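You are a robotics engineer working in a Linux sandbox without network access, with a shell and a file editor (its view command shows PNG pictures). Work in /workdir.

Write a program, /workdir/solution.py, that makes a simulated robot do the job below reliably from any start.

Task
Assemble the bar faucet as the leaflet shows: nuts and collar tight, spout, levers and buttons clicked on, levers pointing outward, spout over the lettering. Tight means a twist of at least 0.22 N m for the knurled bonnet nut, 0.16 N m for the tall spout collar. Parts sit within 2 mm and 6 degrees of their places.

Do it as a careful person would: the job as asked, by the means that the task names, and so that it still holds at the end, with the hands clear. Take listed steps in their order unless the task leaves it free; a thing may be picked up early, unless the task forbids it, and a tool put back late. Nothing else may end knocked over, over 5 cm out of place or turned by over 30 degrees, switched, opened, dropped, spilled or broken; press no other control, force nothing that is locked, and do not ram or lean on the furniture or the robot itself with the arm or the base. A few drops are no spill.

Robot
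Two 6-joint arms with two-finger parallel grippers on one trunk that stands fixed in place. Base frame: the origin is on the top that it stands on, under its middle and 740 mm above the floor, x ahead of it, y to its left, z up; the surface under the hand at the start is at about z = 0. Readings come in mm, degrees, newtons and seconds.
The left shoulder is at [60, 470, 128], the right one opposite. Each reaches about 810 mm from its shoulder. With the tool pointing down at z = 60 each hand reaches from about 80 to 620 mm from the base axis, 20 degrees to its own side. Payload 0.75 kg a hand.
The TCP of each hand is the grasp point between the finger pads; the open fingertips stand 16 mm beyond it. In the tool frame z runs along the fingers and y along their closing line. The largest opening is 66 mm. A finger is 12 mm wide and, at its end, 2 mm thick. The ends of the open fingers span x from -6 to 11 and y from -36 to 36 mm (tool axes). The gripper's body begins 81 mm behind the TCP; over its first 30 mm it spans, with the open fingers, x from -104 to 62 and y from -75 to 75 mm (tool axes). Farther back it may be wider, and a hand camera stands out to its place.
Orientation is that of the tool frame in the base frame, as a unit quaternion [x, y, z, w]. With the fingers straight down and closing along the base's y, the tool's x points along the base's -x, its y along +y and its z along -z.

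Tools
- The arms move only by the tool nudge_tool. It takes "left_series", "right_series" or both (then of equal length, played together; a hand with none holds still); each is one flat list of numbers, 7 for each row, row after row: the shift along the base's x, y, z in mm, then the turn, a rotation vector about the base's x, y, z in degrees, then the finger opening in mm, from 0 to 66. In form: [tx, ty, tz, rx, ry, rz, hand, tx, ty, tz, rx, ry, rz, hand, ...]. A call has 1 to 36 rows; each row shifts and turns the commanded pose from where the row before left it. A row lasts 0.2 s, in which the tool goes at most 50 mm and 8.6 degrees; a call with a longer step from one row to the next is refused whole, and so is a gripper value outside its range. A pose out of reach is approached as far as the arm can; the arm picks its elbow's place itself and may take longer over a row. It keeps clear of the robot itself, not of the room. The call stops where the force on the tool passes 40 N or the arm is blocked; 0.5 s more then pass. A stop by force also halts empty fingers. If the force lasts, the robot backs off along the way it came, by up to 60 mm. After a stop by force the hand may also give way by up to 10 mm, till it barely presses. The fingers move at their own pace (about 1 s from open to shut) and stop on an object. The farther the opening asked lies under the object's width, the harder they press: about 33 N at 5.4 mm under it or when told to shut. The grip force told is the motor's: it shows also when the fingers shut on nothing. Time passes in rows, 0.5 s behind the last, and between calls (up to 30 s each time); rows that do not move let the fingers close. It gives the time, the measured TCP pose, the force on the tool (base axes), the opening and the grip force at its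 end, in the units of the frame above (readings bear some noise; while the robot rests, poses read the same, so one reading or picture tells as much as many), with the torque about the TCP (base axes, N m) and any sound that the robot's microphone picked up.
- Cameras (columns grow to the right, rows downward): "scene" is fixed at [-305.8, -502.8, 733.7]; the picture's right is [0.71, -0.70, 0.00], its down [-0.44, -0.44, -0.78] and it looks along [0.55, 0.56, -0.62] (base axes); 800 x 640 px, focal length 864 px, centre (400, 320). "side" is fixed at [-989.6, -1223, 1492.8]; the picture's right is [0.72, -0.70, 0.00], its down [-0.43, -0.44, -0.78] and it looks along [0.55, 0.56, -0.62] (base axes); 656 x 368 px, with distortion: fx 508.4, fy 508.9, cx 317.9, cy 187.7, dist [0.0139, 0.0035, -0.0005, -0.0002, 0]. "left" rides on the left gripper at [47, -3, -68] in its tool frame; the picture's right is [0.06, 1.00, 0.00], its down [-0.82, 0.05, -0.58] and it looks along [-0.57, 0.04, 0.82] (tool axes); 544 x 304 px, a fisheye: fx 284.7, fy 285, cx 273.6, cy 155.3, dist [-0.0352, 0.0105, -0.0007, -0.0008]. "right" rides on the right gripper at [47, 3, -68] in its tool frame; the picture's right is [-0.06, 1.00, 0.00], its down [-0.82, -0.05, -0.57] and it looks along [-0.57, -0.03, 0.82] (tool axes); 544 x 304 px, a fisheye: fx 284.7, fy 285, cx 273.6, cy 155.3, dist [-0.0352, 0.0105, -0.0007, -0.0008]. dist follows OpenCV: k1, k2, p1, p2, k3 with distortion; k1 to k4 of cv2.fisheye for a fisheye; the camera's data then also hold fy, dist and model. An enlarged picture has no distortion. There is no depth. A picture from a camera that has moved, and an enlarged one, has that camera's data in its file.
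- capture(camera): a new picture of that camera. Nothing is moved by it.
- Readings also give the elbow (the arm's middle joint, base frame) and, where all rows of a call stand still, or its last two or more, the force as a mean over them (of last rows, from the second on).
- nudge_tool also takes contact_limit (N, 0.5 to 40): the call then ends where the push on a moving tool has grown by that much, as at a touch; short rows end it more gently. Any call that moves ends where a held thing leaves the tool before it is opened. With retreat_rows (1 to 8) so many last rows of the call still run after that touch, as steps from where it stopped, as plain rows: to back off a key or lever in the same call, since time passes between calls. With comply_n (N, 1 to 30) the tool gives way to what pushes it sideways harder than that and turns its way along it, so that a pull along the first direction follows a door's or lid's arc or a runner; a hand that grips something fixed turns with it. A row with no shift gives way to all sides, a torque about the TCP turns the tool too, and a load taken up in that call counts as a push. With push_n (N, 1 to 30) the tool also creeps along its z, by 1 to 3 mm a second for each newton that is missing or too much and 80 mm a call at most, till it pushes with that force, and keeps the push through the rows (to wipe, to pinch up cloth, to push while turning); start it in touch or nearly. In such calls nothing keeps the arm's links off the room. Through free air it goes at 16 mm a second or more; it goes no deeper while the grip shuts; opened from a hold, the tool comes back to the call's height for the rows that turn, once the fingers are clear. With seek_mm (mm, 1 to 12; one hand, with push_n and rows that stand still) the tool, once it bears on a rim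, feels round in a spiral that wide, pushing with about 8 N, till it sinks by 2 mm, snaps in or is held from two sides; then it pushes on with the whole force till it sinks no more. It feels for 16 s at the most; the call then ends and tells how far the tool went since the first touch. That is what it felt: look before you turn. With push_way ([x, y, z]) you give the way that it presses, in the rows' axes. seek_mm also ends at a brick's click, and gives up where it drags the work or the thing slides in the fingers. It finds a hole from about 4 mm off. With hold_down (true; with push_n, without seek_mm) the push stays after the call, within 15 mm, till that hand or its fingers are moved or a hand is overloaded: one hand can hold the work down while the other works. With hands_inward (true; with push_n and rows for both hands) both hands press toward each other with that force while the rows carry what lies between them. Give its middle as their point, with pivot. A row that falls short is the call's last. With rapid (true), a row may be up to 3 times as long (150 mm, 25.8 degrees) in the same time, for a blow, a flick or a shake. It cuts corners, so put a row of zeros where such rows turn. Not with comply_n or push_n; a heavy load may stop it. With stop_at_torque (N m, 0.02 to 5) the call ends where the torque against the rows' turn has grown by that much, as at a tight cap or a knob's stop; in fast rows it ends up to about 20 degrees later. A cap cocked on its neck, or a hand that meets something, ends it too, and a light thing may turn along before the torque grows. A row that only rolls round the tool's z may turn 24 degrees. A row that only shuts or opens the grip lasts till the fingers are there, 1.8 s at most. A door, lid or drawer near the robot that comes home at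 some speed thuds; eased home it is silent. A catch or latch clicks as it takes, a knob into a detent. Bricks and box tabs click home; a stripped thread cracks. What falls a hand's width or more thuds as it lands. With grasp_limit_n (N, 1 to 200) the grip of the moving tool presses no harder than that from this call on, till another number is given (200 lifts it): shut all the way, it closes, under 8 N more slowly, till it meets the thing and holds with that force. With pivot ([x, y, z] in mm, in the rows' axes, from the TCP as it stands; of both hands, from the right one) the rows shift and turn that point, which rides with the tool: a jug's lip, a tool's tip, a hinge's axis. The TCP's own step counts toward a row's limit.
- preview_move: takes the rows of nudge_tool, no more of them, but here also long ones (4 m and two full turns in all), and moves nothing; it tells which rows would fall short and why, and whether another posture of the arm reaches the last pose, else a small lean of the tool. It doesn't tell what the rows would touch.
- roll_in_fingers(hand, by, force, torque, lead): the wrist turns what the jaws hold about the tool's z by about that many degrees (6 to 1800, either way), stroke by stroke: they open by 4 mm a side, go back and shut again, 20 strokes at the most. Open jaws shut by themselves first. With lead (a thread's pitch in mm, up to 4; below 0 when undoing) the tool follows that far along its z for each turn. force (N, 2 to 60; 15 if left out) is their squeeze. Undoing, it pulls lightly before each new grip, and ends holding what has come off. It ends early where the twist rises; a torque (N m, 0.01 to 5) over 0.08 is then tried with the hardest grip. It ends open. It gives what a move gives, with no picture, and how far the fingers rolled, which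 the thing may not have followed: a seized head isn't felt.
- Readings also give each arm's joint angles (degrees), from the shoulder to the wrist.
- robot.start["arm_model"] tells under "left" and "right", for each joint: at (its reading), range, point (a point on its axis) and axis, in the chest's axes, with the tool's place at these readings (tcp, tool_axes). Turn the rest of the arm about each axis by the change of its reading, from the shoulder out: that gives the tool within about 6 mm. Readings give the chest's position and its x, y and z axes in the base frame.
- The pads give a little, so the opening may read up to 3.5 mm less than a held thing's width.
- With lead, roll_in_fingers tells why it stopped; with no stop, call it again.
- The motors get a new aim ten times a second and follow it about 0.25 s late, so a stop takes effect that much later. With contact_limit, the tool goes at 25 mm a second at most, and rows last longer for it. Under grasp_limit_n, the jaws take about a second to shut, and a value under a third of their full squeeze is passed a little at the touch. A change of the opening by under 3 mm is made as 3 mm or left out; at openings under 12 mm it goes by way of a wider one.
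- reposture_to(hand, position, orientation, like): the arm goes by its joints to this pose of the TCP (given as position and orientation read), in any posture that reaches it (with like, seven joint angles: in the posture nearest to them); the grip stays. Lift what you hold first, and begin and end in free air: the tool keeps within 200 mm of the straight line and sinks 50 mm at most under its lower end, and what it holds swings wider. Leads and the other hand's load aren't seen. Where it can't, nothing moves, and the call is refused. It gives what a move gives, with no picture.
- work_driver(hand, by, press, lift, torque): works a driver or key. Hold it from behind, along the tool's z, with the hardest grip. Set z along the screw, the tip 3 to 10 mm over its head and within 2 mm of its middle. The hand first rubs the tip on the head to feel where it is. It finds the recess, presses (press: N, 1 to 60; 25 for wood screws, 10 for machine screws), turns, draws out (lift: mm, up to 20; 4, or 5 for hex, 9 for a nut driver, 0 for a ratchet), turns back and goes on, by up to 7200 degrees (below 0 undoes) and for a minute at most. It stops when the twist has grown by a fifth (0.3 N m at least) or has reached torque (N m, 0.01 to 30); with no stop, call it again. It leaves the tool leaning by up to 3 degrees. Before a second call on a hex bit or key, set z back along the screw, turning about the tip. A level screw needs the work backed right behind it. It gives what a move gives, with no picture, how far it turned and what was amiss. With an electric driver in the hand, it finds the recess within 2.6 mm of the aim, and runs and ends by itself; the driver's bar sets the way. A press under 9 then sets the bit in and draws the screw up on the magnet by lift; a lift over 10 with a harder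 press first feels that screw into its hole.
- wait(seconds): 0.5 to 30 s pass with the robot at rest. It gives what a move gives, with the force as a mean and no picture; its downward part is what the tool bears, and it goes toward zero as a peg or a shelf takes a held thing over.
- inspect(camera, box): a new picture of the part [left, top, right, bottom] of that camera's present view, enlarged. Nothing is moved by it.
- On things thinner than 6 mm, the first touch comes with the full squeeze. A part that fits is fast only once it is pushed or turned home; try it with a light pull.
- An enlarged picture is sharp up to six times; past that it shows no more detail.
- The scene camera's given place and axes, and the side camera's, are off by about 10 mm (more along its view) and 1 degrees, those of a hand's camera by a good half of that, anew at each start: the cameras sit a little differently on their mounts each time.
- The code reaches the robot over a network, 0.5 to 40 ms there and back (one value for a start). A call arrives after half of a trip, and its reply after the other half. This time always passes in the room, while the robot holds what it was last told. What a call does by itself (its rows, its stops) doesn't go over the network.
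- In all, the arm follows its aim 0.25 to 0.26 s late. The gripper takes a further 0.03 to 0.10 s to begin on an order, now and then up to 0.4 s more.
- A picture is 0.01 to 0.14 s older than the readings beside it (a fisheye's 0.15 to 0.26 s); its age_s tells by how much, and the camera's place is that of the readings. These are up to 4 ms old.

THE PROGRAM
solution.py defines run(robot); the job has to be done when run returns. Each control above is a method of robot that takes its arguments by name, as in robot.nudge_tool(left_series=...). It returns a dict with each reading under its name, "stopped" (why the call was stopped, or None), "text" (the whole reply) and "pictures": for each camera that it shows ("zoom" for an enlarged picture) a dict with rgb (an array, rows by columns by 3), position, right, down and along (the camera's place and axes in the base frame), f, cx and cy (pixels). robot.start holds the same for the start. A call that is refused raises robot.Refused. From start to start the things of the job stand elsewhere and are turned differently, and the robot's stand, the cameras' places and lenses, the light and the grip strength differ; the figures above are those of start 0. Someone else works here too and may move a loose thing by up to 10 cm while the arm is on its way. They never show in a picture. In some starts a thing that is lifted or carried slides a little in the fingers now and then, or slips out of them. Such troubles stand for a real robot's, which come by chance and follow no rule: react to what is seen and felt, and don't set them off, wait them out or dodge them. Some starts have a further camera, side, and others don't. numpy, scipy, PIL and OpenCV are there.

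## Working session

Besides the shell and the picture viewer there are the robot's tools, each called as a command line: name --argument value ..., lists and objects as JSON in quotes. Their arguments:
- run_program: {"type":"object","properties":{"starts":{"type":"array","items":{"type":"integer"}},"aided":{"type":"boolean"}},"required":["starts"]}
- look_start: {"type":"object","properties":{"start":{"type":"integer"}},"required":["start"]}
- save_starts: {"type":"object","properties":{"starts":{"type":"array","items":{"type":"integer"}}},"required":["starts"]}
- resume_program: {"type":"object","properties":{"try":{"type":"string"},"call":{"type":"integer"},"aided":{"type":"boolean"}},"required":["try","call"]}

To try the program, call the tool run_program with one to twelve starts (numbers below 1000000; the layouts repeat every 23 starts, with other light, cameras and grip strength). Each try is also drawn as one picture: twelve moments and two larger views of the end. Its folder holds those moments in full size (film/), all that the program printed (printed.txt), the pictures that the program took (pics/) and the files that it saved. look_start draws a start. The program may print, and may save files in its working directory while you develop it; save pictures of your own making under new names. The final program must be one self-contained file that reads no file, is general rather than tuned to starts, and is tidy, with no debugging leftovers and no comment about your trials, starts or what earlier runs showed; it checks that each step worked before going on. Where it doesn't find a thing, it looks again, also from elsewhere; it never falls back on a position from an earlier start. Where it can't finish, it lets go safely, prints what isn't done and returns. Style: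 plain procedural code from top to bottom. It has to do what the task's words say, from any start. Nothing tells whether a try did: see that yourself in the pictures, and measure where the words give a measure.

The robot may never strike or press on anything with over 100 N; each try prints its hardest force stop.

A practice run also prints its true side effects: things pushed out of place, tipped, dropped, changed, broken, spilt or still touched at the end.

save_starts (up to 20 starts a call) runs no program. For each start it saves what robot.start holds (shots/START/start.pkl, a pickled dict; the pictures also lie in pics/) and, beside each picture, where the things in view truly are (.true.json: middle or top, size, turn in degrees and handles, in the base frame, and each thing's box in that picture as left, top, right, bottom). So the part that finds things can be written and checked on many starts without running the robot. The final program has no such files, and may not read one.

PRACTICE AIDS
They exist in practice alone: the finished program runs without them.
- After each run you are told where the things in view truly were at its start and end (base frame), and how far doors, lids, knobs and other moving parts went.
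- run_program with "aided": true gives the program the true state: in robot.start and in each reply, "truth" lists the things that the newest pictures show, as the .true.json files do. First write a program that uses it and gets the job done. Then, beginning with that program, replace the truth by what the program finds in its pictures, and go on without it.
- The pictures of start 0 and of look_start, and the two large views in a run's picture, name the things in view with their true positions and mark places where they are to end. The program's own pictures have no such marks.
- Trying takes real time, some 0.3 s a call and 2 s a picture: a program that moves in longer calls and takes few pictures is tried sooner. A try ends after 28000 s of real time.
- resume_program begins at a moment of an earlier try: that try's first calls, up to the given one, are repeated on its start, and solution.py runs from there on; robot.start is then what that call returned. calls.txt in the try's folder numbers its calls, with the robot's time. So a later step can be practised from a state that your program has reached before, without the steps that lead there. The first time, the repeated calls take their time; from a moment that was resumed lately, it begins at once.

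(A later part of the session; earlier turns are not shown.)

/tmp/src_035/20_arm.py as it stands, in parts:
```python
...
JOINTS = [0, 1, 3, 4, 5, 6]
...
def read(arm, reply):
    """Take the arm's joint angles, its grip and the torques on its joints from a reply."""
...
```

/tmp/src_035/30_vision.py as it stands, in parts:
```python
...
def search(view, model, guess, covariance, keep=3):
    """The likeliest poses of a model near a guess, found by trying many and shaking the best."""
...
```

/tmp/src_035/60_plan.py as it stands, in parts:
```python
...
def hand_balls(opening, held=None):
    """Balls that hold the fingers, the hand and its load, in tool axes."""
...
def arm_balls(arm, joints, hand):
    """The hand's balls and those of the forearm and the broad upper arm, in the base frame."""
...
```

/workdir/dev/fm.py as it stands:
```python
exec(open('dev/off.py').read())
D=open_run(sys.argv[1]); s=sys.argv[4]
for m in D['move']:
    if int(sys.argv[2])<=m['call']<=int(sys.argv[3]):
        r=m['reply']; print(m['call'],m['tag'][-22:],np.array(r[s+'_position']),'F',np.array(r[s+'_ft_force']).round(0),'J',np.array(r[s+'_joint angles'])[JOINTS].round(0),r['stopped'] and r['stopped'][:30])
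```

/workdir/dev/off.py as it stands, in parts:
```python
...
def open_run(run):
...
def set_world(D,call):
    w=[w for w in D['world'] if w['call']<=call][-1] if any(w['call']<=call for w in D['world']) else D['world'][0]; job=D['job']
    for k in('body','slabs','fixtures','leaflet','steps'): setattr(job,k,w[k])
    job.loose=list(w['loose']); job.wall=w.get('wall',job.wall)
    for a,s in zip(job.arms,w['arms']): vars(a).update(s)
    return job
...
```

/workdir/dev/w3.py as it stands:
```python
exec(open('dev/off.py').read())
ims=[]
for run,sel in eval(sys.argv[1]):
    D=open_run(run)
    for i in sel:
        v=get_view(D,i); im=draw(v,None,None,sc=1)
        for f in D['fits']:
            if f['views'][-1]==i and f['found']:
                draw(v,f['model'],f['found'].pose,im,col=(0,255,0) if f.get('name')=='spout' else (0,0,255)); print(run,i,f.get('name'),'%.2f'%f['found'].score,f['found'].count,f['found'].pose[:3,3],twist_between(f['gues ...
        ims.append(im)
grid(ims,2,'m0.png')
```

resume_program --try "035_start1" --call 983

```text
start 1: the program ran to its end; ended at 1542 s after 53 calls; force stops 0; side effects: none; picture: runs/036_start1/film.png
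truly, at the start (base frame, mm): brass tap body middle [330.0, -1.0, 36.0], turned -88.0 degrees; chrome deck cover middle [370.0, 246.0, 18.0], turned 180.0 degrees; seat seal middle [206.0, 30.0, 5.0], turned 147.0 degrees; seat seal middle [163.0, 113.0, 5.0], turned -106.0 degrees; seat seal middle [219.0, 141.0, 10.0], turned 35.0 degrees; valve cartridge middle [320.0, 307.0, 33.0], turned -88.0 degrees; valve cartridge middle [197.0, 231.0, 23.0], turned 9.0 degrees; knurled bonnet nut middle [172.0, -284.0, 16.0], turned 8.0 degrees; knurled bonnet nut middle [479.0, -336.0, 16.0], turned 156.0 degrees; tall spout collar middle [211.0, -47.0, 18.0], turned 13.0 degrees; red banded lever middle [310.0, -202.0, 24.0], turned -90.0 degrees; blue banded lever middle [163.0, -136.0, 14.0], turned -160.0 degrees; index button middle [430.0, -165.0, 16.0], turned -90.0 degrees; index button middle [430.0, -225.0, 16.0], turned -90.0 degrees; gooseneck spout middle [375.0, -310.0, 100.0], turned -90.0 degrees; valve parts board middle [332.0, 263.0, 5.0], turned -88.0 degrees
truly, at the end (base frame, mm): brass tap body middle [327.0, -4.0, 36.0], turned -89.0 degrees; chrome deck cover middle [327.0, -3.0, 44.0], turned 92.0 degrees; seat seal middle [327.0, -4.0, 51.0], turned 136.0 degrees; seat seal middle [328.0, -54.0, 51.0], turned -73.0 degrees; seat seal middle [325.0, 47.0, 51.0], turned -175.0 degrees; valve cartridge middle [325.0, 47.0, 80.0], turned -117.0 degrees; valve cartridge middle [328.0, -55.0, 80.0], turned 26.0 degrees; knurled bonnet nut middle [326.0, 47.0, 70.0], turned -14.0 degrees; knurled bonnet nut middle [328.0, -54.0, 70.0], turned -97.0 degrees; tall spout collar middle [327.0, -4.0, 76.0], turned 84.0 degrees; red banded lever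 middle [325.0, 72.0, 101.0], turned -88.0 degrees; blue banded lever middle [329.0, -79.0, 101.0], turned -89.0 degrees; index button middle [326.0, 47.0, 116.0], turned -43.0 degrees; index button middle [328.0, -54.0, 116.0], turned -49.0 degrees; gooseneck spout middle [286.0, -5.0, 146.0], turned -88.0 degrees; valve parts board middle [332.0, 263.0, 5.0], turned -88.0 degrees
[]
calls 53 pics 15 real 1337 cpu 10
```

```bash
cd /workdir; ./lg 036_start1 0 100 170 | grep -E "watch|sink|bring|press|check|take_hold|!!|fit spout"; python dev/w3.py "[('036_start1',[i for i,e in enumerate(open_run('036_start1')['views']) if 'watch' in e['tag']])]" | cut -c1-150
```

```text
#3 v3 fit spout 0.53 n166 moved [-0.8 -1.5 0.6 -1.2 -0.7 0.3]
#9 v8 fit spout 0.60 n119 moved [-0.7 -0.5 2.2 0.1 -3.3 -0.6]
#9 v8 take_hold right ( spout [419.2 -307.2 54.9] tilt 6 yaw 0 minf) [-0. -11.1 23.6] tilt 132 yaw 90
#12 v9 fit spout 0.48 n154 moved [0.2 0.4 -0.4 1.5 2.1 -0.6]
#17 v10 fit spout 0.42 n149 moved [-0.5 1.4 -1. 0.7 0.1 -0.1]
#20 v10 -> take_hold w 12.8 tq [-0.4 -1.9 -1.1 -0.1 0.1 -0. ]
#27 v13 fit spout 0.43 n419 moved [1.1 -2.9 0.2 -2.3 0.7 1.5]
#27 v13 fit spout 0.44 n416 moved [1. -3.1 -0.4 -2.7 -0.3 2.3]
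#27 v13 -> watch_spout True [-11.5 1. 22.3] z [7.7 0.1 -6.4] at [-1.1 -1. 84.8] tilt 3 yaw 2 cpu 2.1
#34 v15 fit spout 0.48 n431 moved [0.2 0.1 0.2 -0.5 -0.7 0.1]
#34 v15 -> watch_spout True [-11.3 1.2 22.3] z [7.7 0. -6.3] at [-1.5 -0.3 79.9] tilt 2 yaw -1
#35 v15 -> bring_over [0.3 0.1 71.1] tilt 0 yaw 0 cpu 3.2
#42 v15 -> sink True [0.5 -0.6 26.8] tilt 0 yaw -0 w 12.8 tq [-0.4 -1.5 -1.4 -0.1 -0.5 -0.1]
#43 v15 !! heard: snap
#44 v15 -> press_home True tip [-0.4 1.6 41. ]
#46 v15 check <spout 0> right
#50 v17 -> check_part [0.7 -0.2 26.8] tilt 0 yaw 0
036_start1 11 None 0.55 857 [327.22  -0.21  72.24] [-0.74  0.7   0.54 -0.24  0.02  0.13] eye [159.41  72.22 390.27] [544 544]
036_start1 12 None 0.55 777 [328.02   0.37  71.59] [ 0.05  1.28 -0.11 -0.21  0.02  0.42] eye [315.69 165.46 393.7 ] [544 544]
036_start1 12 spout 0.43 419 [326.65  -2.33 156.51] [ 1.12 -2.89  0.16 -2.28  0.69  1.52] eye [315.69 165.46 393.7 ] [544 544]
036_start1 12 spout 0.44 416 [326.58  -2.54 155.95] [ 1.04 -3.09 -0.4  -2.7  -0.29  2.3 ] eye [315.69 165.46 393.7 ] [544 544]
036_start1 13 None 0.56 784 [328.01   0.44  71.92] [ 0.05  1.35  0.21 -0.26 -0.1   0.27] eye [314.87 168.24 396.63] [544 544]
036_start1 14 None 0.56 855 [327.08   0.08  72.13] [-0.88  1.    0.42 -0.22  0.05  0.18] eye [156.92  73.95 394.52] [544 544]
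036_start1 14 spout 0.48 431 [326.22  -1.64 151.61] [ 0.16  0.11  0.19 -0.51 -0.73  0.1 ] eye [156.92  73.95 394.52] [544 544]
```

```bash
cd /workdir; ./mk
```

```text
(no output)
```

run_program --starts '[8,9,10,11,23,24,25,26,27,28,29,30]'

```text
start 8: the program ran to its end; ended at 1351 s after 912 calls; force stops 0; side effects: none; picture: runs/037_start8/film.png
truly, at the start (base frame, mm): brass tap body middle [274.0, -36.0, 36.0], turned -86.0 degrees; chrome deck cover middle [372.0, 298.0, 18.0], turned 92.0 degrees; seat seal middle [158.0, 138.0, 5.0], turned -68.0 degrees; seat seal middle [132.0, 259.0, 5.0], turned -31.0 degrees; seat seal middle [100.0, 150.0, 5.0], turned 52.0 degrees; valve cartridge middle [303.0, 252.0, 33.0], turned -90.0 degrees; valve cartridge middle [177.0, 259.0, 23.0], turned -66.0 degrees; knurled bonnet nut middle [188.0, -262.0, 26.0], turned -70.0 degrees; knurled bonnet nut middle [421.0, -123.0, 16.0], turned 134.0 degrees; tall spout collar middle [103.0, -292.0, 18.0], turned 135.0 degrees; red banded lever middle [265.0, -242.0, 24.0], turned -90.0 degrees; blue banded lever middle [271.0, -457.0, 14.0], turned -22.0 degrees; index button middle [385.0, -205.0, 16.0], turned -90.0 degrees; index button middle [385.0, -265.0, 16.0], turned -90.0 degrees; gooseneck spout middle [330.0, -350.0, 100.0], turned -90.0 degrees; valve parts board middle [313.0, 207.0, 5.0], turned -90.0 degrees
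truly, at the end (base frame, mm): brass tap body middle [272.0, -38.0, 36.0], turned -86.0 degrees; chrome deck cover middle [273.0, -38.0, 44.0], turned 94.0 degrees; seat seal middle [269.0, 12.0, 51.0], turned -62.0 degrees; seat seal middle [276.0, -89.0, 51.0], turned -118.0 degrees; seat seal middle [272.0, -39.0, 51.0], turned 103.0 degrees; valve cartridge middle [269.0, 13.0, 80.0], turned -117.0 degrees; valve cartridge middle [276.0, -89.0, 80.0], turned -107.0 degrees; knurled bonnet nut middle [276.0, -89.0, 70.0], turned -80.0 degrees; knurled bonnet nut middle [269.0, 12.0, 70.0], turned 127.0 degrees; tall spout collar middle [272.0, -38.0, 76.0], turned -67.0 degrees; red banded lever middle [267.0, 37.0, 101.0], turned -86.0 degrees; blue banded lever middle [277.0, -114.0, 101.0], turned -87.0 degrees; index button middle [269.0, 12.0, 116.0], turned -72.0 degrees; index button middle [276.0, -89.0, 116.0], turned -60.0 degrees; gooseneck spout middle [231.0, -40.0, 146.0], turned -87.0 degrees; spout parts board middle [289.0, -280.0, 27.0], turned -90.0 degrees
The faucet is assembled.
calls 912 pics 321 real 2270 cpu 198

start 9: the program ran to its end; ended at 1458 s after 967 calls; force stops 0; side effects: none; picture: runs/037_start9/film.png
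truly, at the start (base frame, mm): brass tap body middle [325.0, 10.0, 36.0], turned -90.0 degrees; chrome deck cover middle [446.0, 91.0, 14.0], turned -94.0 degrees; seat seal middle [503.0, 261.0, 5.0], turned 116.0 degrees; seat seal middle [89.0, 92.0, 5.0], turned -6.0 degrees; seat seal middle [230.0, 83.0, 5.0], turned -150.0 degrees; valve cartridge middle [325.0, 305.0, 33.0], turned -90.0 degrees; valve cartridge middle [169.0, 274.0, 23.0], turned -89.0 degrees; knurled bonnet nut middle [383.0, -373.0, 16.0], turned -146.0 degrees; knurled bonnet nut middle [492.0, -275.0, 16.0], turned 120.0 degrees; tall spout collar middle [290.0, -391.0, 18.0], turned -116.0 degrees; red banded lever middle [310.0, -202.0, 24.0], turned -90.0 degrees; blue banded lever middle [451.0, -46.0, 14.0], turned -36.0 degrees; index button middle [430.0, -165.0, 16.0], turned -90.0 degrees; index button middle [430.0, -225.0, 16.0], turned -90.0 degrees; gooseneck spout middle [375.0, -310.0, 100.0], turned -90.0 degrees; valve parts board middle [335.0, 260.0, 5.0], turned -90.0 degrees
truly, at the end (base frame, mm): brass tap body middle [319.0, 11.0, 36.0], turned -88.0 degrees; chrome deck cover middle [320.0, 11.0, 44.0], turned -88.0 degrees; seat seal middle [321.0, -39.0, 51.0], turned 31.0 degrees; seat seal middle [319.0, 11.0, 51.0], turned -66.0 degrees; seat seal middle [318.0, 62.0, 51.0], turned 152.0 degrees; valve cartridge middle [321.0, -39.0, 80.0], turned -132.0 degrees; knurled bonnet nut middle [321.0, -39.0, 70.0], turned -20.0 degrees; knurled bonnet nut middle [318.0, 62.0, 70.0], turned -174.0 degrees; tall spout collar middle [319.0, 11.0, 76.0], turned -94.0 degrees; red banded lever middle [317.0, 87.0, 101.0], turned -88.0 degrees; blue banded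 lever middle [321.0, -64.0, 101.0], turned -88.0 degrees; index button middle [318.0, 62.0, 116.0], turned -43.0 degrees; index button middle [321.0, -39.0, 116.0], turned -57.0 degrees; gooseneck spout middle [278.0, 10.0, 146.0], turned -88.0 degrees; valve parts board middle [335.0, 260.0, 5.0], turned -90.0 degrees; spout parts board middle [335.0, -240.0, 27.0], turned -90.0 degrees
#280 seal-1: the seal is no longer there
The faucet is assembled.
calls 967 pics 359 real 2456 cpu 251

start 10: the program ran to its end; ended at 1449 s after 984 calls; force stops 0; side effects: none; picture: runs/037_start10/film.png
truly, at the start (base frame, mm): brass tap body middle [301.0, 6.0, 36.0], turned -83.0 degrees; chrome deck cover middle [429.0, 264.0, 18.0], turned 113.0 degrees; seat seal middle [453.0, 64.0, 5.0], turned -79.0 degrees; seat seal middle [292.0, 279.0, 15.0], turned -106.0 degrees; seat seal middle [364.0, 175.0, 15.0], turned 39.0 degrees; valve cartridge middle [322.0, 324.0, 33.0], turned -83.0 degrees; valve cartridge middle [413.0, -94.0, 23.0], turned -168.0 degrees; knurled bonnet nut middle [244.0, -400.0, 16.0], turned 153.0 degrees; knurled bonnet nut middle [175.0, -133.0, 16.0], turned 117.0 degrees; tall spout collar middle [166.0, -237.0, 18.0], turned -164.0 degrees; red banded lever middle [310.0, -202.0, 24.0], turned -90.0 degrees; blue banded lever middle [370.0, -208.0, 24.0], turned -90.0 degrees; index button middle [430.0, -165.0, 16.0], turned -90.0 degrees; index button middle [430.0, -225.0, 16.0], turned -90.0 degrees; gooseneck spout middle [375.0, -310.0, 100.0], turned -90.0 degrees; spout parts board middle [335.0, -240.0, 27.0], turned -90.0 degrees
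truly, at the end (base frame, mm): brass tap body middle [298.0, 7.0, 36.0], turned -83.0 degrees; chrome deck cover middle [298.0, 6.0, 44.0], turned 97.0 degrees; seat seal middle [292.0, 57.0, 51.0], turned -67.0 degrees; seat seal middle [305.0, -43.0, 51.0], turned -10.0 degrees; valve cartridge middle [291.0, 57.0, 80.0], turned -105.0 degrees; valve cartridge middle [304.0, -43.0, 80.0], turned -130.0 degrees; knurled bonnet nut middle [305.0, -44.0, 70.0], turned -137.0 degrees; knurled bonnet nut middle [291.0, 57.0, 70.0], turned 129.0 degrees; tall spout collar middle [298.0, 7.0, 76.0], turned -19.0 degrees; red banded lever middle [288.0, 82.0, 101.0], turned -82.0 degrees; blue banded lever middle [308.0, -68.0, 101.0], turned -82.0 degrees; index button middle [291.0, 57.0, 116.0], turned -52.0 degrees; index button middle [305.0, -44.0, 116.0], turned -66.0 degrees; gooseneck spout middle [257.0, 1.0, 146.0], turned -82.0 degrees; valve parts board middle [337.0, 281.0, 5.0], turned -83.0 degrees; spout parts board middle [334.0, -240.0, 27.0], turned -90.0 degrees
#317 cart1: the cartridge is no longer there
The faucet is assembled.
calls 984 pics 358 real 2437 cpu 246

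start 11: the program ran to its end; ended at 1491 s after 989 calls; force stops 0; side effects: none; picture: runs/037_start11/film.png
truly, at the start (base frame, mm): brass tap body middle [325.0, 10.0, 36.0], turned -90.0 degrees; chrome deck cover middle [433.0, 236.0, 18.0], turned -65.0 degrees; seat seal middle [241.0, 422.0, 5.0], turned 108.0 degrees; seat seal middle [445.0, 351.0, 15.0], turned 60.0 degrees; seat seal middle [463.0, 23.0, 5.0], turned -101.0 degrees; valve cartridge middle [325.0, 305.0, 33.0], turned -90.0 degrees; valve cartridge middle [418.0, 122.0, 23.0], turned 110.0 degrees; knurled bonnet nut middle [420.0, -386.0, 16.0], turned -118.0 degrees; knurled bonnet nut middle [224.0, -281.0, 26.0], turned -176.0 degrees; tall spout collar middle [378.0, -236.0, 28.0], turned -19.0 degrees; red banded lever middle [310.0, -202.0, 24.0], turned -90.0 degrees; blue banded lever middle [272.0, -385.0, 11.0], turned -77.0 degrees; index button middle [430.0, -165.0, 16.0], turned -90.0 degrees; index button middle [430.0, -225.0, 16.0], turned -90.0 degrees; gooseneck spout middle [375.0, -310.0, 100.0], turned -90.0 degrees; spout parts board middle [335.0, -240.0, 27.0], turned -90.0 degrees
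truly, at the end (base frame, mm): brass tap body middle [314.0, 19.0, 36.0], turned -86.0 degrees; chrome deck cover middle [315.0, 19.0, 44.0], turned -86.0 degrees; seat seal middle [318.0, -31.0, 51.0], turned -58.0 degrees; seat seal middle [311.0, 70.0, 51.0], turned 19.0 degrees; valve cartridge middle [311.0, 70.0, 80.0], turned -115.0 degrees; valve cartridge middle [318.0, -31.0, 80.0], turned 38.0 degrees; knurled bonnet nut middle [318.0, -31.0, 70.0], turned -22.0 degrees; knurled bonnet nut middle [311.0, 70.0, 70.0], turned -140.0 degrees; tall spout collar middle [314.0, 19.0, 76.0], turned -109.0 degrees; red banded lever middle [309.0, 95.0, 101.0], turned -85.0 degrees; blue banded lever middle [320.0, -56.0, 101.0], turned -86.0 degrees; index button middle [311.0, 70.0, 116.0], turned -43.0 degrees; index button middle [318.0, -31.0, 116.0], turned -55.0 degrees; gooseneck spout middle [272.0, 14.0, 146.0], turned -83.0 degrees; valve parts board middle [335.0, 260.0, 5.0], turned -90.0 degrees; spout parts board middle [335.0, -240.0, 27.0], turned -90.0 degrees
The faucet is assembled.
calls 989 pics 359 real 2489 cpu 250

start 23: the program ran to its end; ended at 1438 s after 963 calls; force stops 0; side effects: none; picture: runs/037_start23/film.png
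truly, at the start (base frame, mm): brass tap body middle [248.0, 7.0, 36.0], turned -88.0 degrees; chrome deck cover middle [385.0, 316.0, 18.0], turned 154.0 degrees; seat seal middle [196.0, 167.0, 15.0], turned 162.0 degrees; seat seal middle [324.0, 412.0, 5.0], turned 70.0 degrees; seat seal middle [429.0, 202.0, 5.0], turned 35.0 degrees; valve cartridge middle [263.0, 319.0, 33.0], turned -92.0 degrees; valve cartridge middle [151.0, -26.0, 23.0], turned 173.0 degrees; knurled bonnet nut middle [394.0, 91.0, 16.0], turned -113.0 degrees; knurled bonnet nut middle [290.0, -369.0, 21.0], turned 11.0 degrees; tall spout collar middle [325.0, -207.0, 28.0], turned 54.0 degrees; red banded lever middle [260.0, -202.0, 24.0], turned -90.0 degrees; blue banded lever middle [193.0, -230.0, 24.0], turned -5.0 degrees; index button middle [380.0, -165.0, 16.0], turned -90.0 degrees; index button middle [380.0, -225.0, 16.0], turned -90.0 degrees; gooseneck spout middle [325.0, -310.0, 100.0], turned -90.0 degrees; valve parts board middle [272.0, 274.0, 5.0], turned -92.0 degrees
truly, at the end (base frame, mm): brass tap body middle [246.0, 9.0, 36.0], turned -88.0 degrees; chrome deck cover middle [246.0, 9.0, 44.0], turned 92.0 degrees; seat seal middle [244.0, 60.0, 51.0], turned 157.0 degrees; seat seal middle [246.0, 9.0, 51.0], turned -67.0 degrees; valve cartridge middle [244.0, 60.0, 80.0], turned -134.0 degrees; valve cartridge middle [248.0, -42.0, 80.0], turned -140.0 degrees; knurled bonnet nut middle [244.0, 60.0, 70.0], turned -167.0 degrees; knurled bonnet nut middle [248.0, -42.0, 70.0], turned 152.0 degrees; tall spout collar middle [246.0, 9.0, 76.0], turned -76.0 degrees; red banded lever middle [242.0, 85.0, 101.0], turned -87.0 degrees; blue banded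 lever middle [249.0, -66.0, 101.0], turned -88.0 degrees; index button middle [244.0, 60.0, 116.0], turned -117.0 degrees; index button middle [248.0, -42.0, 116.0], turned -104.0 degrees; gooseneck spout middle [205.0, 7.0, 146.0], turned -87.0 degrees; valve parts board middle [272.0, 274.0, 5.0], turned -92.0 degrees; spout parts board middle [284.0, -240.0, 27.0], turned -90.0 degrees
#846 butt-1: the button is no longer there
The faucet is assembled.
calls 963 pics 357 real 2457 cpu 250

start 24: the program ran to its end; ended at 1528 s after 1025 calls; force stops 0; side effects: none; picture: runs/037_start24/film.png
truly, at the start (base frame, mm): brass tap body middle [330.0, -1.0, 36.0], turned -88.0 degrees; chrome deck cover middle [370.0, 246.0, 18.0], turned 180.0 degrees; seat seal middle [206.0, 30.0, 5.0], turned 147.0 degrees; seat seal middle [163.0, 114.0, 5.0], turned -106.0 degrees; seat seal middle [219.0, 141.0, 10.0], turned 35.0 degrees; valve cartridge middle [320.0, 307.0, 33.0], turned -88.0 degrees; valve cartridge middle [197.0, 231.0, 23.0], turned 9.0 degrees; knurled bonnet nut middle [172.0, -284.0, 16.0], turned 8.0 degrees; knurled bonnet nut middle [479.0, -336.0, 16.0], turned 156.0 degrees; tall spout collar middle [211.0, -47.0, 18.0], turned 13.0 degrees; red banded lever middle [310.0, -202.0, 24.0], turned -90.0 degrees; blue banded lever middle [163.0, -136.0, 14.0], turned -160.0 degrees; index button middle [430.0, -165.0, 16.0], turned -90.0 degrees; index button middle [430.0, -225.0, 16.0], turned -90.0 degrees; gooseneck spout middle [375.0, -310.0, 100.0], turned -90.0 degrees; spout parts board middle [335.0, -240.0, 27.0], turned -90.0 degrees
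truly, at the end (base frame, mm): brass tap body middle [327.0, -4.0, 36.0], turned -88.0 degrees; chrome deck cover middle [327.0, -3.0, 44.0], turned 91.0 degrees; seat seal middle [328.0, -3.0, 51.0], turned 142.0 degrees; seat seal middle [326.0, 47.0, 51.0], turned -90.0 degrees; seat seal middle [329.0, -54.0, 51.0], turned 18.0 degrees; valve cartridge middle [326.0, 47.0, 80.0], turned -115.0 degrees; valve cartridge middle [329.0, -55.0, 80.0], turned 26.0 degrees; knurled bonnet nut middle [326.0, 47.0, 70.0], turned -17.0 degrees; knurled bonnet nut middle [329.0, -54.0, 70.0], turned -170.0 degrees; tall spout collar middle [327.0, -4.0, 76.0], turned 100.0 degrees; red banded lever middle [325.0, 72.0, 101.0], turned -89.0 degrees; blue banded lever middle [330.0, -79.0, 101.0], turned -88.0 degrees; index button middle [326.0, 47.0, 116.0], turned -43.0 degrees; index button middle [329.0, -54.0, 116.0], turned -58.0 degrees; gooseneck spout middle [286.0, -5.0, 146.0], turned -87.0 degrees; valve parts board middle [332.0, 263.0, 5.0], turned -88.0 degrees
The faucet is assembled.
calls 1025 pics 391 real 2504 cpu 245

start 25: the program ran to its end; ended at 433 s after 254 calls; force stops 11, the hardest at 40 N; side effects: none; picture: runs/037_start25/film.png
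truly, at the start (base frame, mm): brass tap body middle [275.0, -40.0, 36.0], turned -90.0 degrees; chrome deck cover middle [112.0, 312.0, 8.0], turned -114.0 degrees; seat seal middle [173.0, 56.0, 5.0], turned -58.0 degrees; seat seal middle [366.0, 9.0, 5.0], turned -154.0 degrees; seat seal middle [205.0, 381.0, 5.0], turned -103.0 degrees; valve cartridge middle [275.0, 255.0, 33.0], turned -90.0 degrees; valve cartridge middle [365.0, 79.0, 23.0], turned 113.0 degrees; knurled bonnet nut middle [409.0, -87.0, 16.0], turned -84.0 degrees; knurled bonnet nut middle [230.0, -431.0, 16.0], turned -109.0 degrees; tall spout collar middle [66.0, -298.0, 18.0], turned -33.0 degrees; red banded lever middle [260.0, -252.0, 24.0], turned -90.0 degrees; blue banded lever middle [97.0, -197.0, 14.0], turned -142.0 degrees; index button middle [380.0, -215.0, 16.0], turned -90.0 degrees; index button middle [380.0, -275.0, 16.0], turned -90.0 degrees; gooseneck spout middle [325.0, -360.0, 100.0], turned -90.0 degrees; leaflet middle [559.0, -33.0, 133.0], turned -91.0 degrees
truly, at the end (base frame, mm): brass tap body middle [275.0, -40.0, 36.0], turned -90.0 degrees; chrome deck cover middle [112.0, 312.0, 8.0], turned -114.0 degrees; seat seal middle [173.0, 56.0, 5.0], turned -58.0 degrees; seat seal middle [366.0, 9.0, 5.0], turned -154.0 degrees; seat seal middle [205.0, 381.0, 5.0], turned -103.0 degrees; valve cartridge middle [275.0, 255.0, 33.0], turned -90.0 degrees; valve cartridge middle [365.0, 79.0, 23.0], turned 113.0 degrees; knurled bonnet nut middle [409.0, -87.0, 16.0], turned -84.0 degrees; knurled bonnet nut middle [230.0, -431.0, 16.0], turned -109.0 degrees; tall spout collar middle [66.0, -298.0, 18.0], turned -33.0 degrees; red banded lever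 middle [260.0, -252.0, 24.0], turned -90.0 degrees; blue banded lever middle [97.0, -197.0, 14.0], turned -142.0 degrees; index button middle [380.0, -215.0, 16.0], turned -90.0 degrees; index button middle [380.0, -275.0, 16.0], turned -90.0 degrees; gooseneck spout middle [325.0, -360.0, 100.0], turned -90.0 degrees; spout parts board middle [285.0, -290.0, 27.0], turned -90.0 degrees
#180 cove0: there is no room to grip the cover
#187 cove0: the left arm was held up on its way
#193 cove0: the left arm was held up on its way
#199 cove0: the left arm was held up on its way
#205 cove0: the left arm was held up on its way
#211 cove0: the left arm was held up on its way
#217 cove0: the left arm was held up on its way
#223 cove0: the left arm was held up on its way
#229 cove0: the left arm was held up on its way
#235 cove0: the left arm was held up on its way
#241 cove0: the left arm was held up on its way
#247 cove0: the left arm was held up on its way
Not done: the cover at the middle port, the seal at the hot port, the seal at the middle port, the seal at the cold port, the cartridge at the hot port, the cartridge at the cold port, the nut at the hot port, the nut at the cold port, the collar at the middle port, the red lever at the hot port, the blue lever at the cold port, the red button at the hot port, the blue button at the cold port, the spout at the middle port.
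calls 254 pics 145 real 718 cpu 98

start 26: the program ran to its end; ended at 1591 s after 1011 calls; force stops 0; side effects: none; picture: runs/037_start26/film.png
truly, at the start (base frame, mm): brass tap body middle [307.0, 2.0, 36.0], turned -90.0 degrees; chrome deck cover middle [476.0, 299.0, 17.0], turned -165.0 degrees; seat seal middle [319.0, 453.0, 5.0], turned -105.0 degrees; seat seal middle [336.0, 125.0, 5.0], turned -64.0 degrees; seat seal middle [174.0, 137.0, 5.0], turned -140.0 degrees; valve cartridge middle [335.0, 301.0, 33.0], turned -88.0 degrees; valve cartridge middle [189.0, 183.0, 23.0], turned 129.0 degrees; knurled bonnet nut middle [253.0, -408.0, 16.0], turned 57.0 degrees; knurled bonnet nut middle [517.0, -249.0, 16.0], turned 47.0 degrees; tall spout collar middle [172.0, -251.0, 18.0], turned -53.0 degrees; red banded lever middle [310.0, -202.0, 24.0], turned -90.0 degrees; blue banded lever middle [166.0, -366.0, 14.0], turned -148.0 degrees; index button middle [430.0, -165.0, 16.0], turned -90.0 degrees; index button middle [430.0, -225.0, 16.0], turned -90.0 degrees; gooseneck spout middle [375.0, -310.0, 100.0], turned -90.0 degrees; valve parts board middle [347.0, 256.0, 5.0], turned -88.0 degrees
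truly, at the end (base frame, mm): brass tap body middle [305.0, 1.0, 36.0], turned -90.0 degrees; chrome deck cover middle [305.0, 1.0, 44.0], turned -90.0 degrees; valve cartridge middle [305.0, 52.0, 80.0], turned -118.0 degrees; valve cartridge middle [305.0, -50.0, 80.0], turned 91.0 degrees; knurled bonnet nut middle [305.0, -50.0, 70.0], turned 123.0 degrees; knurled bonnet nut middle [305.0, 52.0, 70.0], turned 6.0 degrees; tall spout collar middle [305.0, 1.0, 76.0], turned -101.0 degrees; red banded lever middle [305.0, 76.0, 101.0], turned -89.0 degrees; blue banded lever middle [305.0, -75.0, 101.0], turned -90.0 degrees; index button middle [305.0, 52.0, 116.0], turned -44.0 degrees; index button middle [305.0, -50.0, 116.0], turned -63.0 degrees; gooseneck spout middle [264.0, 1.0, 146.0], turned -90.0 degrees; valve parts board middle [347.0, 256.0, 5.0], turned -88.0 degrees; spout parts board middle [334.0, -240.0, 27.0], turned -90.0 degrees; leaflet middle [594.0, 27.0, 133.0], turned -90.0 degrees
#332 cart-1: the cartridge is no longer there
The faucet is assembled.
calls 1011 pics 372 real 2641 cpu 276

start 27: the program ran to its end; ended at 1503 s after 991 calls; force stops 0; side effects: none; picture: runs/037_start27/film.png
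truly, at the start (base frame, mm): brass tap body middle [321.0, 9.0, 36.0], turned -92.0 degrees; chrome deck cover middle [490.0, 291.0, 15.0], turned -21.0 degrees; seat seal middle [176.0, 429.0, 5.0], turned 40.0 degrees; seat seal middle [212.0, 1.0, 5.0], turned 53.0 degrees; seat seal middle [278.0, 378.0, 9.0], turned -145.0 degrees; valve cartridge middle [325.0, 305.0, 33.0], turned -90.0 degrees; valve cartridge middle [398.0, 154.0, 33.0], turned 80.0 degrees; knurled bonnet nut middle [329.0, -371.0, 16.0], turned 30.0 degrees; knurled bonnet nut middle [213.0, -68.0, 16.0], turned -81.0 degrees; tall spout collar middle [232.0, -382.0, 18.0], turned -175.0 degrees; red banded lever middle [310.0, -202.0, 24.0], turned -90.0 degrees; blue banded lever middle [452.0, 47.0, 14.0], turned -118.0 degrees; index button middle [430.0, -165.0, 16.0], turned -90.0 degrees; index button middle [430.0, -225.0, 16.0], turned -90.0 degrees; gooseneck spout middle [375.0, -310.0, 100.0], turned -90.0 degrees; spout parts board middle [335.0, -240.0, 27.0], turned -90.0 degrees
truly, at the end (base frame, mm): brass tap body middle [314.0, 13.0, 36.0], turned -89.0 degrees; chrome deck cover middle [315.0, 13.0, 44.0], turned -89.0 degrees; seat seal middle [315.0, -37.0, 51.0], turned 126.0 degrees; seat seal middle [313.0, 64.0, 51.0], turned 93.0 degrees; seat seal middle [314.0, 13.0, 51.0], turned 81.0 degrees; valve cartridge middle [315.0, -37.0, 80.0], turned -133.0 degrees; valve cartridge middle [313.0, 65.0, 80.0], turned 50.0 degrees; knurled bonnet nut middle [315.0, -37.0, 70.0], turned -161.0 degrees; knurled bonnet nut middle [313.0, 64.0, 70.0], turned -137.0 degrees; tall spout collar middle [314.0, 13.0, 76.0], turned -80.0 degrees; red banded lever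 middle [312.0, 89.0, 101.0], turned -88.0 degrees; blue banded lever middle [316.0, -62.0, 101.0], turned -89.0 degrees; index button middle [313.0, 64.0, 116.0], turned -44.0 degrees; index button middle [315.0, -37.0, 116.0], turned -56.0 degrees; gooseneck spout middle [273.0, 11.0, 146.0], turned -87.0 degrees; valve parts board middle [335.0, 260.0, 5.0], turned -90.0 degrees
The faucet is assembled.
calls 991 pics 355 real 2444 cpu 237

start 28: the program ran to its end; ended at 1412 s after 939 calls; force stops 0; side effects: none; picture: runs/037_start28/film.png
truly, at the start (base frame, mm): brass tap body middle [289.0, -30.0, 36.0], turned -94.0 degrees; chrome deck cover middle [408.0, 286.0, 18.0], turned 12.0 degrees; seat seal middle [39.0, 163.0, 5.0], turned -63.0 degrees; seat seal middle [363.0, 205.0, 15.0], turned -74.0 degrees; seat seal middle [96.0, 144.0, 5.0], turned -64.0 degrees; valve cartridge middle [281.0, 260.0, 33.0], turned -89.0 degrees; valve cartridge middle [133.0, 319.0, 23.0], turned -15.0 degrees; knurled bonnet nut middle [173.0, -247.0, 26.0], turned -48.0 degrees; knurled bonnet nut middle [141.0, -186.0, 21.0], turned 172.0 degrees; tall spout collar middle [458.0, -302.0, 18.0], turned 89.0 degrees; red banded lever middle [260.0, -252.0, 24.0], turned -90.0 degrees; blue banded lever middle [460.0, -380.0, 14.0], turned -32.0 degrees; index button middle [380.0, -215.0, 16.0], turned -90.0 degrees; index button middle [380.0, -275.0, 16.0], turned -90.0 degrees; gooseneck spout middle [325.0, -360.0, 100.0], turned -90.0 degrees; valve parts board middle [292.0, 215.0, 5.0], turned -89.0 degrees
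truly, at the end (base frame, mm): brass tap body middle [288.0, -31.0, 36.0], turned -94.0 degrees; chrome deck cover middle [288.0, -31.0, 44.0], turned 86.0 degrees; seat seal middle [284.0, -82.0, 51.0], turned -103.0 degrees; seat seal middle [293.0, 20.0, 51.0], turned -97.0 degrees; seat seal middle [288.0, -31.0, 51.0], turned -16.0 degrees; valve cartridge middle [292.0, 20.0, 80.0], turned -106.0 degrees; valve cartridge middle [284.0, -82.0, 80.0], turned 101.0 degrees; knurled bonnet nut middle [285.0, -81.0, 70.0], turned -61.0 degrees; knurled bonnet nut middle [292.0, 20.0, 70.0], turned 80.0 degrees; tall spout collar middle [288.0, -31.0, 76.0], turned -86.0 degrees; red banded lever middle [294.0, 45.0, 101.0], turned -95.0 degrees; blue banded lever middle [282.0, -106.0, 101.0], turned -96.0 degrees; index button middle [292.0, 20.0, 116.0], turned -4.0 degrees; index button middle [285.0, -81.0, 116.0], turned -64.0 degrees; gooseneck spout middle [247.0, -27.0, 146.0], turned -96.0 degrees; spout parts board middle [282.0, -289.0, 27.0], turned -90.0 degrees
#183 cove0: the cover slipped out of the fingers
#264 seal0: the seal is no longer there
The faucet is assembled.
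calls 939 pics 344 real 2337 cpu 222

start 29: the program ran to its end; ended at 1419 s after 935 calls; force stops 0; side effects: none; picture: runs/037_start29/film.png
truly, at the start (base frame, mm): brass tap body middle [303.0, -44.0, 36.0], turned -88.0 degrees; chrome deck cover middle [416.0, 236.0, 17.0], turned -158.0 degrees; seat seal middle [197.0, 168.0, 15.0], turned 180.0 degrees; seat seal middle [133.0, 218.0, 5.0], turned -170.0 degrees; seat seal middle [408.0, -96.0, 5.0], turned -15.0 degrees; valve cartridge middle [275.0, 255.0, 33.0], turned -90.0 degrees; valve cartridge middle [139.0, 164.0, 23.0], turned -161.0 degrees; knurled bonnet nut middle [125.0, -296.0, 16.0], turned 160.0 degrees; knurled bonnet nut middle [326.0, -427.0, 16.0], turned -153.0 degrees; tall spout collar middle [176.0, -154.0, 18.0], turned 121.0 degrees; red banded lever middle [260.0, -252.0, 24.0], turned -90.0 degrees; blue banded lever middle [455.0, -392.0, 14.0], turned -41.0 degrees; index button middle [380.0, -215.0, 16.0], turned -90.0 degrees; index button middle [380.0, -275.0, 16.0], turned -90.0 degrees; gooseneck spout middle [325.0, -360.0, 100.0], turned -90.0 degrees; leaflet middle [551.0, -64.0, 133.0], turned -89.0 degrees
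truly, at the end (base frame, mm): brass tap body middle [301.0, -47.0, 36.0], turned -88.0 degrees; chrome deck cover middle [301.0, -47.0, 44.0], turned 91.0 degrees; seat seal middle [301.0, -46.0, 51.0], turned -150.0 degrees; valve cartridge middle [300.0, 4.0, 80.0], turned -103.0 degrees; valve cartridge middle [302.0, -97.0, 80.0], turned -174.0 degrees; knurled bonnet nut middle [299.0, 4.0, 70.0], turned -179.0 degrees; knurled bonnet nut middle [302.0, -97.0, 70.0], turned -13.0 degrees; tall spout collar middle [301.0, -47.0, 76.0], turned -83.0 degrees; red banded lever middle [298.0, 29.0, 101.0], turned -88.0 degrees; blue banded lever middle [302.0, -122.0, 101.0], turned -89.0 degrees; index button middle [299.0, 4.0, 116.0], turned -5.0 degrees; index button middle [302.0, -98.0, 116.0], turned -57.0 degrees; gooseneck spout middle [259.0, -46.0, 146.0], turned -91.0 degrees; spout parts board middle [286.0, -290.0, 27.0], turned -90.0 degrees; valve parts board middle [285.0, 210.0, 5.0], turned -90.0 degrees; leaflet middle [551.0, -64.0, 133.0], turned -89.0 degrees
The faucet is assembled.
calls 935 pics 342 real 2407 cpu 233

start 30: the program ran to its end; ended at 1386 s after 921 calls; force stops 0; side effects: none; picture: runs/037_start30/film.png
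truly, at the start (base frame, mm): brass tap body middle [261.0, -42.0, 36.0], turned -92.0 degrees; chrome deck cover middle [370.0, 276.0, 18.0], turned 98.0 degrees; seat seal middle [141.0, 46.0, 5.0], turned 112.0 degrees; seat seal middle [434.0, -41.0, 5.0], turned 103.0 degrees; seat seal middle [105.0, 144.0, 5.0], turned 26.0 degrees; valve cartridge middle [299.0, 275.0, 33.0], turned -94.0 degrees; valve cartridge middle [256.0, 295.0, 33.0], turned -11.0 degrees; knurled bonnet nut middle [255.0, 131.0, 26.0], turned 147.0 degrees; knurled bonnet nut middle [417.0, -142.0, 16.0], turned 106.0 degrees; tall spout collar middle [231.0, -457.0, 18.0], turned -47.0 degrees; red banded lever middle [260.0, -252.0, 24.0], turned -90.0 degrees; blue banded lever middle [98.0, -310.0, 14.0], turned -136.0 degrees; index button middle [380.0, -215.0, 16.0], turned -90.0 degrees; index button middle [380.0, -275.0, 16.0], turned -90.0 degrees; gooseneck spout middle [325.0, -360.0, 100.0], turned -90.0 degrees; spout parts board middle [285.0, -290.0, 27.0], turned -90.0 degrees
truly, at the end (base frame, mm): brass tap body middle [259.0, -45.0, 36.0], turned -92.0 degrees; chrome deck cover middle [258.0, -44.0, 44.0], turned 88.0 degrees; seat seal middle [259.0, -45.0, 51.0], turned 80.0 degrees; seat seal middle [260.0, 6.0, 51.0], turned 47.0 degrees; valve cartridge middle [261.0, 6.0, 80.0], turned -113.0 degrees; valve cartridge middle [256.0, -96.0, 80.0], turned 18.0 degrees; knurled bonnet nut middle [261.0, 6.0, 70.0], turned 118.0 degrees; knurled bonnet nut middle [257.0, -96.0, 70.0], turned 95.0 degrees; tall spout collar middle [259.0, -45.0, 76.0], turned 80.0 degrees; red banded lever middle [261.0, 30.0, 101.0], turned -91.0 degrees; blue banded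 lever middle [256.0, -121.0, 101.0], turned -92.0 degrees; index button middle [261.0, 6.0, 116.0], turned -62.0 degrees; index button middle [257.0, -96.0, 116.0], turned -73.0 degrees; gooseneck spout middle [218.0, -43.0, 146.0], turned -93.0 degrees; spout parts board middle [285.0, -290.0, 27.0], turned -90.0 degrees; valve parts board middle [306.0, 229.0, 5.0], turned -94.0 degrees
#811 butt-1: the button is no longer there
The faucet is assembled.
calls 921 pics 337 real 2383 cpu 220
```

```bash
cd /workdir; ./lg 037_start25 150 200 230 | grep -v -E " fit " | tail -42; python dev/fm.py 037_start25 170 190 left
```

```text
 ( nut [411. -88.5 15.9] tilt 0 yaw -0 m3.7)
 ( nut [231.7 -431.5 17.8] tilt 2 yaw -1 m2.3)
 ( seal [174.7 54.3 4.1] tilt 0 yaw 0 m2.1)
 ( seal [368.2 8. 4.4] tilt 0 yaw -0 m2.5)
 ( seal [208.7 380.5 4.5] tilt 0 yaw 0 m2.6)
 ( spout [369.3 -361. 53.1] tilt 2 yaw -1 minf) cpu 69.5
#173 v118 carry_out <cover 0>
#173 v118 -> plan_for plan left cost 42 slant 25 place False
#173 v118 examine left ( cover [114.7 310.4 8.4] tilt 0 yaw 156 m6.0)
#175 v119 -> identify at [114.7 310.4] ( cover [114.3 310.6 8.4] tilt 2 yaw 156 m7.3)
#180 v123 -> examine ( cover [114.2 310.7 7.7] tilt 2 yaw 156 m7.3) cpu 3.7
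#180 v123 -> plan_for None
#180 v123 -> plan_for None
#180 v123 TROUBLE there is no room to grip the cover @ carry_out/fetch/lose
#180 v123 recover <cover 0>
#180 v123 free_hand left
#181 v123 free_hand right
#181 v123 regain_body right
#185 v125 carry_out <cover 0>
#187 v125 !! the left upper arm leant on something, up to 41 N | stopped in row 21 (left hand): the force on the tool passed its limit at 40 N (the readings are from after the stop)
#187 v125 TROUBLE the left arm was held up on its way @ carry_out/fetch/find/travel
#187 v125 recover <cover 0>
#187 v125 free_hand left
#187 v125 free_hand right
#187 v125 regain_body right
#188 v125 !! the left upper arm leant on something, up to 17 N
#191 v127 carry_out <cover 0>
#193 v127 !! the left upper arm leant on something, up to 48 N | stopped in row 20 (left hand): the force on the tool passed its limit at 40 N (the readings are from after the stop)
#193 v127 TROUBLE the left arm was held up on its way @ carry_out/fetch/find/travel
#193 v127 recover <cover 0>
#193 v127 free_hand left
#193 v127 free_hand right
#193 v127 regain_body right
#194 v127 !! the left upper arm leant on something, up to 25 N
#197 v129 carry_out <cover 0>
#199 v129 !! the left upper arm leant on something, up to 48 N | stopped in row 21 (left hand): the force on the tool passed its limit at 40 N (the readings are from after the stop)
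#199 v129 TROUBLE the left arm was held up on its way @ carry_out/fetch/find/travel
#199 v129 recover <cover 0>
#199 v129 free_hand left
#199 v129 free_hand right
#199 v129 regain_body right
#200 v129 !! the left upper arm leant on something, up to 25 N
171 :set_up/survey [408.9 538.2 260.7] F [17.  2.  8.] J [-10.  -1.  85.  -1.  96. -86.] None
174 cove0:fetch/examine [136.3 261.4 153.6] F [  4. -14.   2.] J [ 71.  -4. 114.  -1.  99.  -5.] None
179 cove0:fetch/examine [119.9 221.3 133.6] F [-2. 10. -1.] J [ 75.   3. 110.   2.  96. 118.] None
181 ove0:recover/free_hand [128.7 198.  182.5] F [-4. 13. -4.] J [ 75.   5.  98.   2. 107. 118.] None
182 e0:recover/regain_body [257.8 265.6 264.3] F [10. -9.  9.] J [ 47. -14.  98.  -2.  95.  51.] None
183 e0:recover/regain_body [257.5 265.9 264.1] F [ 8. -8.  6.] J [ 47. -14.  98.  -2.  95.  51.] None
186 cove0:fetch/find [257.3 266.1 264. ] F [ 7. -7.  4.] J [ 47. -14.  98.  -2.  95.  51.] None
187 cove0:fetch/find [165.6 322.3 221.9] F [ 4. -3. -8.] J [ 47. -23. 116.   7. 104.  49.] stopped in row 21 (left hand):
188 e0:recover/regain_body [262.  261.4 258.3] F [  9. -10.   8.] J [ 47. -12.  97.  -2.  97.  51.] None
189 e0:recover/regain_body [261.8 261.7 258.1] F [ 8. -9.  6.] J [ 47. -12.  97.  -2.  97.  51.] None
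```

```bash
cd /workdir; cat > dev/wl.py <<'E'
exec(open('dev/off.py').read())
import re
for run in sys.argv[1:]:
    D=open_run(run); job=set_world(D,200); arm=job.arms[0]; hb=hand_balls(66)
    leant={int(l.split()[0][1:]):re.search(r'the (.*?) leant.*?(\d+) N',l).groups() for l in open(D['dir']+'/log.txt') if 'leant' in l}
    best=0
    for m in D['move']:
        j=np.radians(m['reply']['left_joint angles'])[JOINTS]; B=arm_balls(arm,j+arm.offsets,hb); y=(B[:,1]+B[:,3]); 
        if m['call'] in leant and m['call']<200: print(run,m['call'],leant[m['call']],'reach y %.0f ball %d'%(y.max(),y.argmax()-len(B)),B[y.argmax()],np.degrees(j).round(1),'elbow',m['reply']['left_elbow'],'wall %.0f'%job.wall)
        elif m['call'] not in leant and y.max()>best: best=y.max(); at=(m['call'],np.degrees(j[:3]).round(),y.argmax()-len(B))
    print(run,'free max y %.0f'%best,at,'wall %.0f'%job.wall,len(leant))
E
python dev/wl.py 037_start25 032_start2 037_start28 037_start29 037_start30 037_start8 037_start27; grep -c leant runs/037*/log.txt
```

```text
037_start25 187 ('left upper arm', '41') reach y 600 ball -2 [ -1.76 573.89 403.99  26.  ] [ 46.7 -23.1 116.    7.3 103.6  48.8] elbow [16.8, 515.9, 427.2] wall 580
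037_start25 188 ('left upper arm', '17') reach y 558 ball -2 [ 38.55 532.03 421.9   26.  ] [ 47.2 -11.5  96.9  -1.8  96.6  50.9] elbow [58.8, 470.9, 434.2] wall 580
037_start25 193 ('left upper arm', '48') reach y 599 ball -2 [ -4.74 573.13 403.58  26.  ] [ 45.4 -23.3 117.6   9.5 102.3  46.3] elbow [15.0, 516.0, 426.9] wall 580
037_start25 194 ('left upper arm', '25') reach y 558 ball -2 [ 38.9  531.66 422.    26.  ] [ 47.2 -11.4  95.4  -3.   96.7  52.1] elbow [59.0, 471.0, 434.1] wall 580
037_start25 199 ('left upper arm', '48') reach y 599 ball -2 [ -5.97 572.89 403.38  26.  ] [ 44.9 -23.4 117.4  10.6 103.2  46.8] elbow [14.0, 516.0, 427.1] wall 580
037_start25 free max y 605 (171, array([-10.,  -1.,  85.]), np.int64(-18)) wall 580 22
032_start2 free max y 604 (161, array([-10.,  -0.,  85.]), np.int64(-18)) wall 575 3
037_start28 free max y 598 (164, array([-11.,  -0.,  85.]), np.int64(-18)) wall 583 0
037_start29 free max y 601 (50, array([-10.,  -1.,  86.]), np.int64(-18)) wall 584 0
037_start30 free max y 599 (50, array([-10.,  -0.,  84.]), np.int64(-18)) wall 577 0
037_start8 free max y 601 (50, array([-8., -0., 84.]), np.int64(-18)) wall 587 0
037_start27 free max y 599 (50, array([-10.,  -2.,  86.]), np.int64(-18)) wall 630 0
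runs/037_start10/log.txt:0
runs/037_start11/log.txt:0
runs/037_start23/log.txt:0
runs/037_start24/log.txt:0
runs/037_start25/log.txt:22
runs/037_start26/log.txt:0
runs/037_start27/log.txt:0
runs/037_start28/log.txt:0
runs/037_start29/log.txt:0
runs/037_start30/log.txt:0
runs/037_start8/log.txt:0
runs/037_start9/log.txt:0
```

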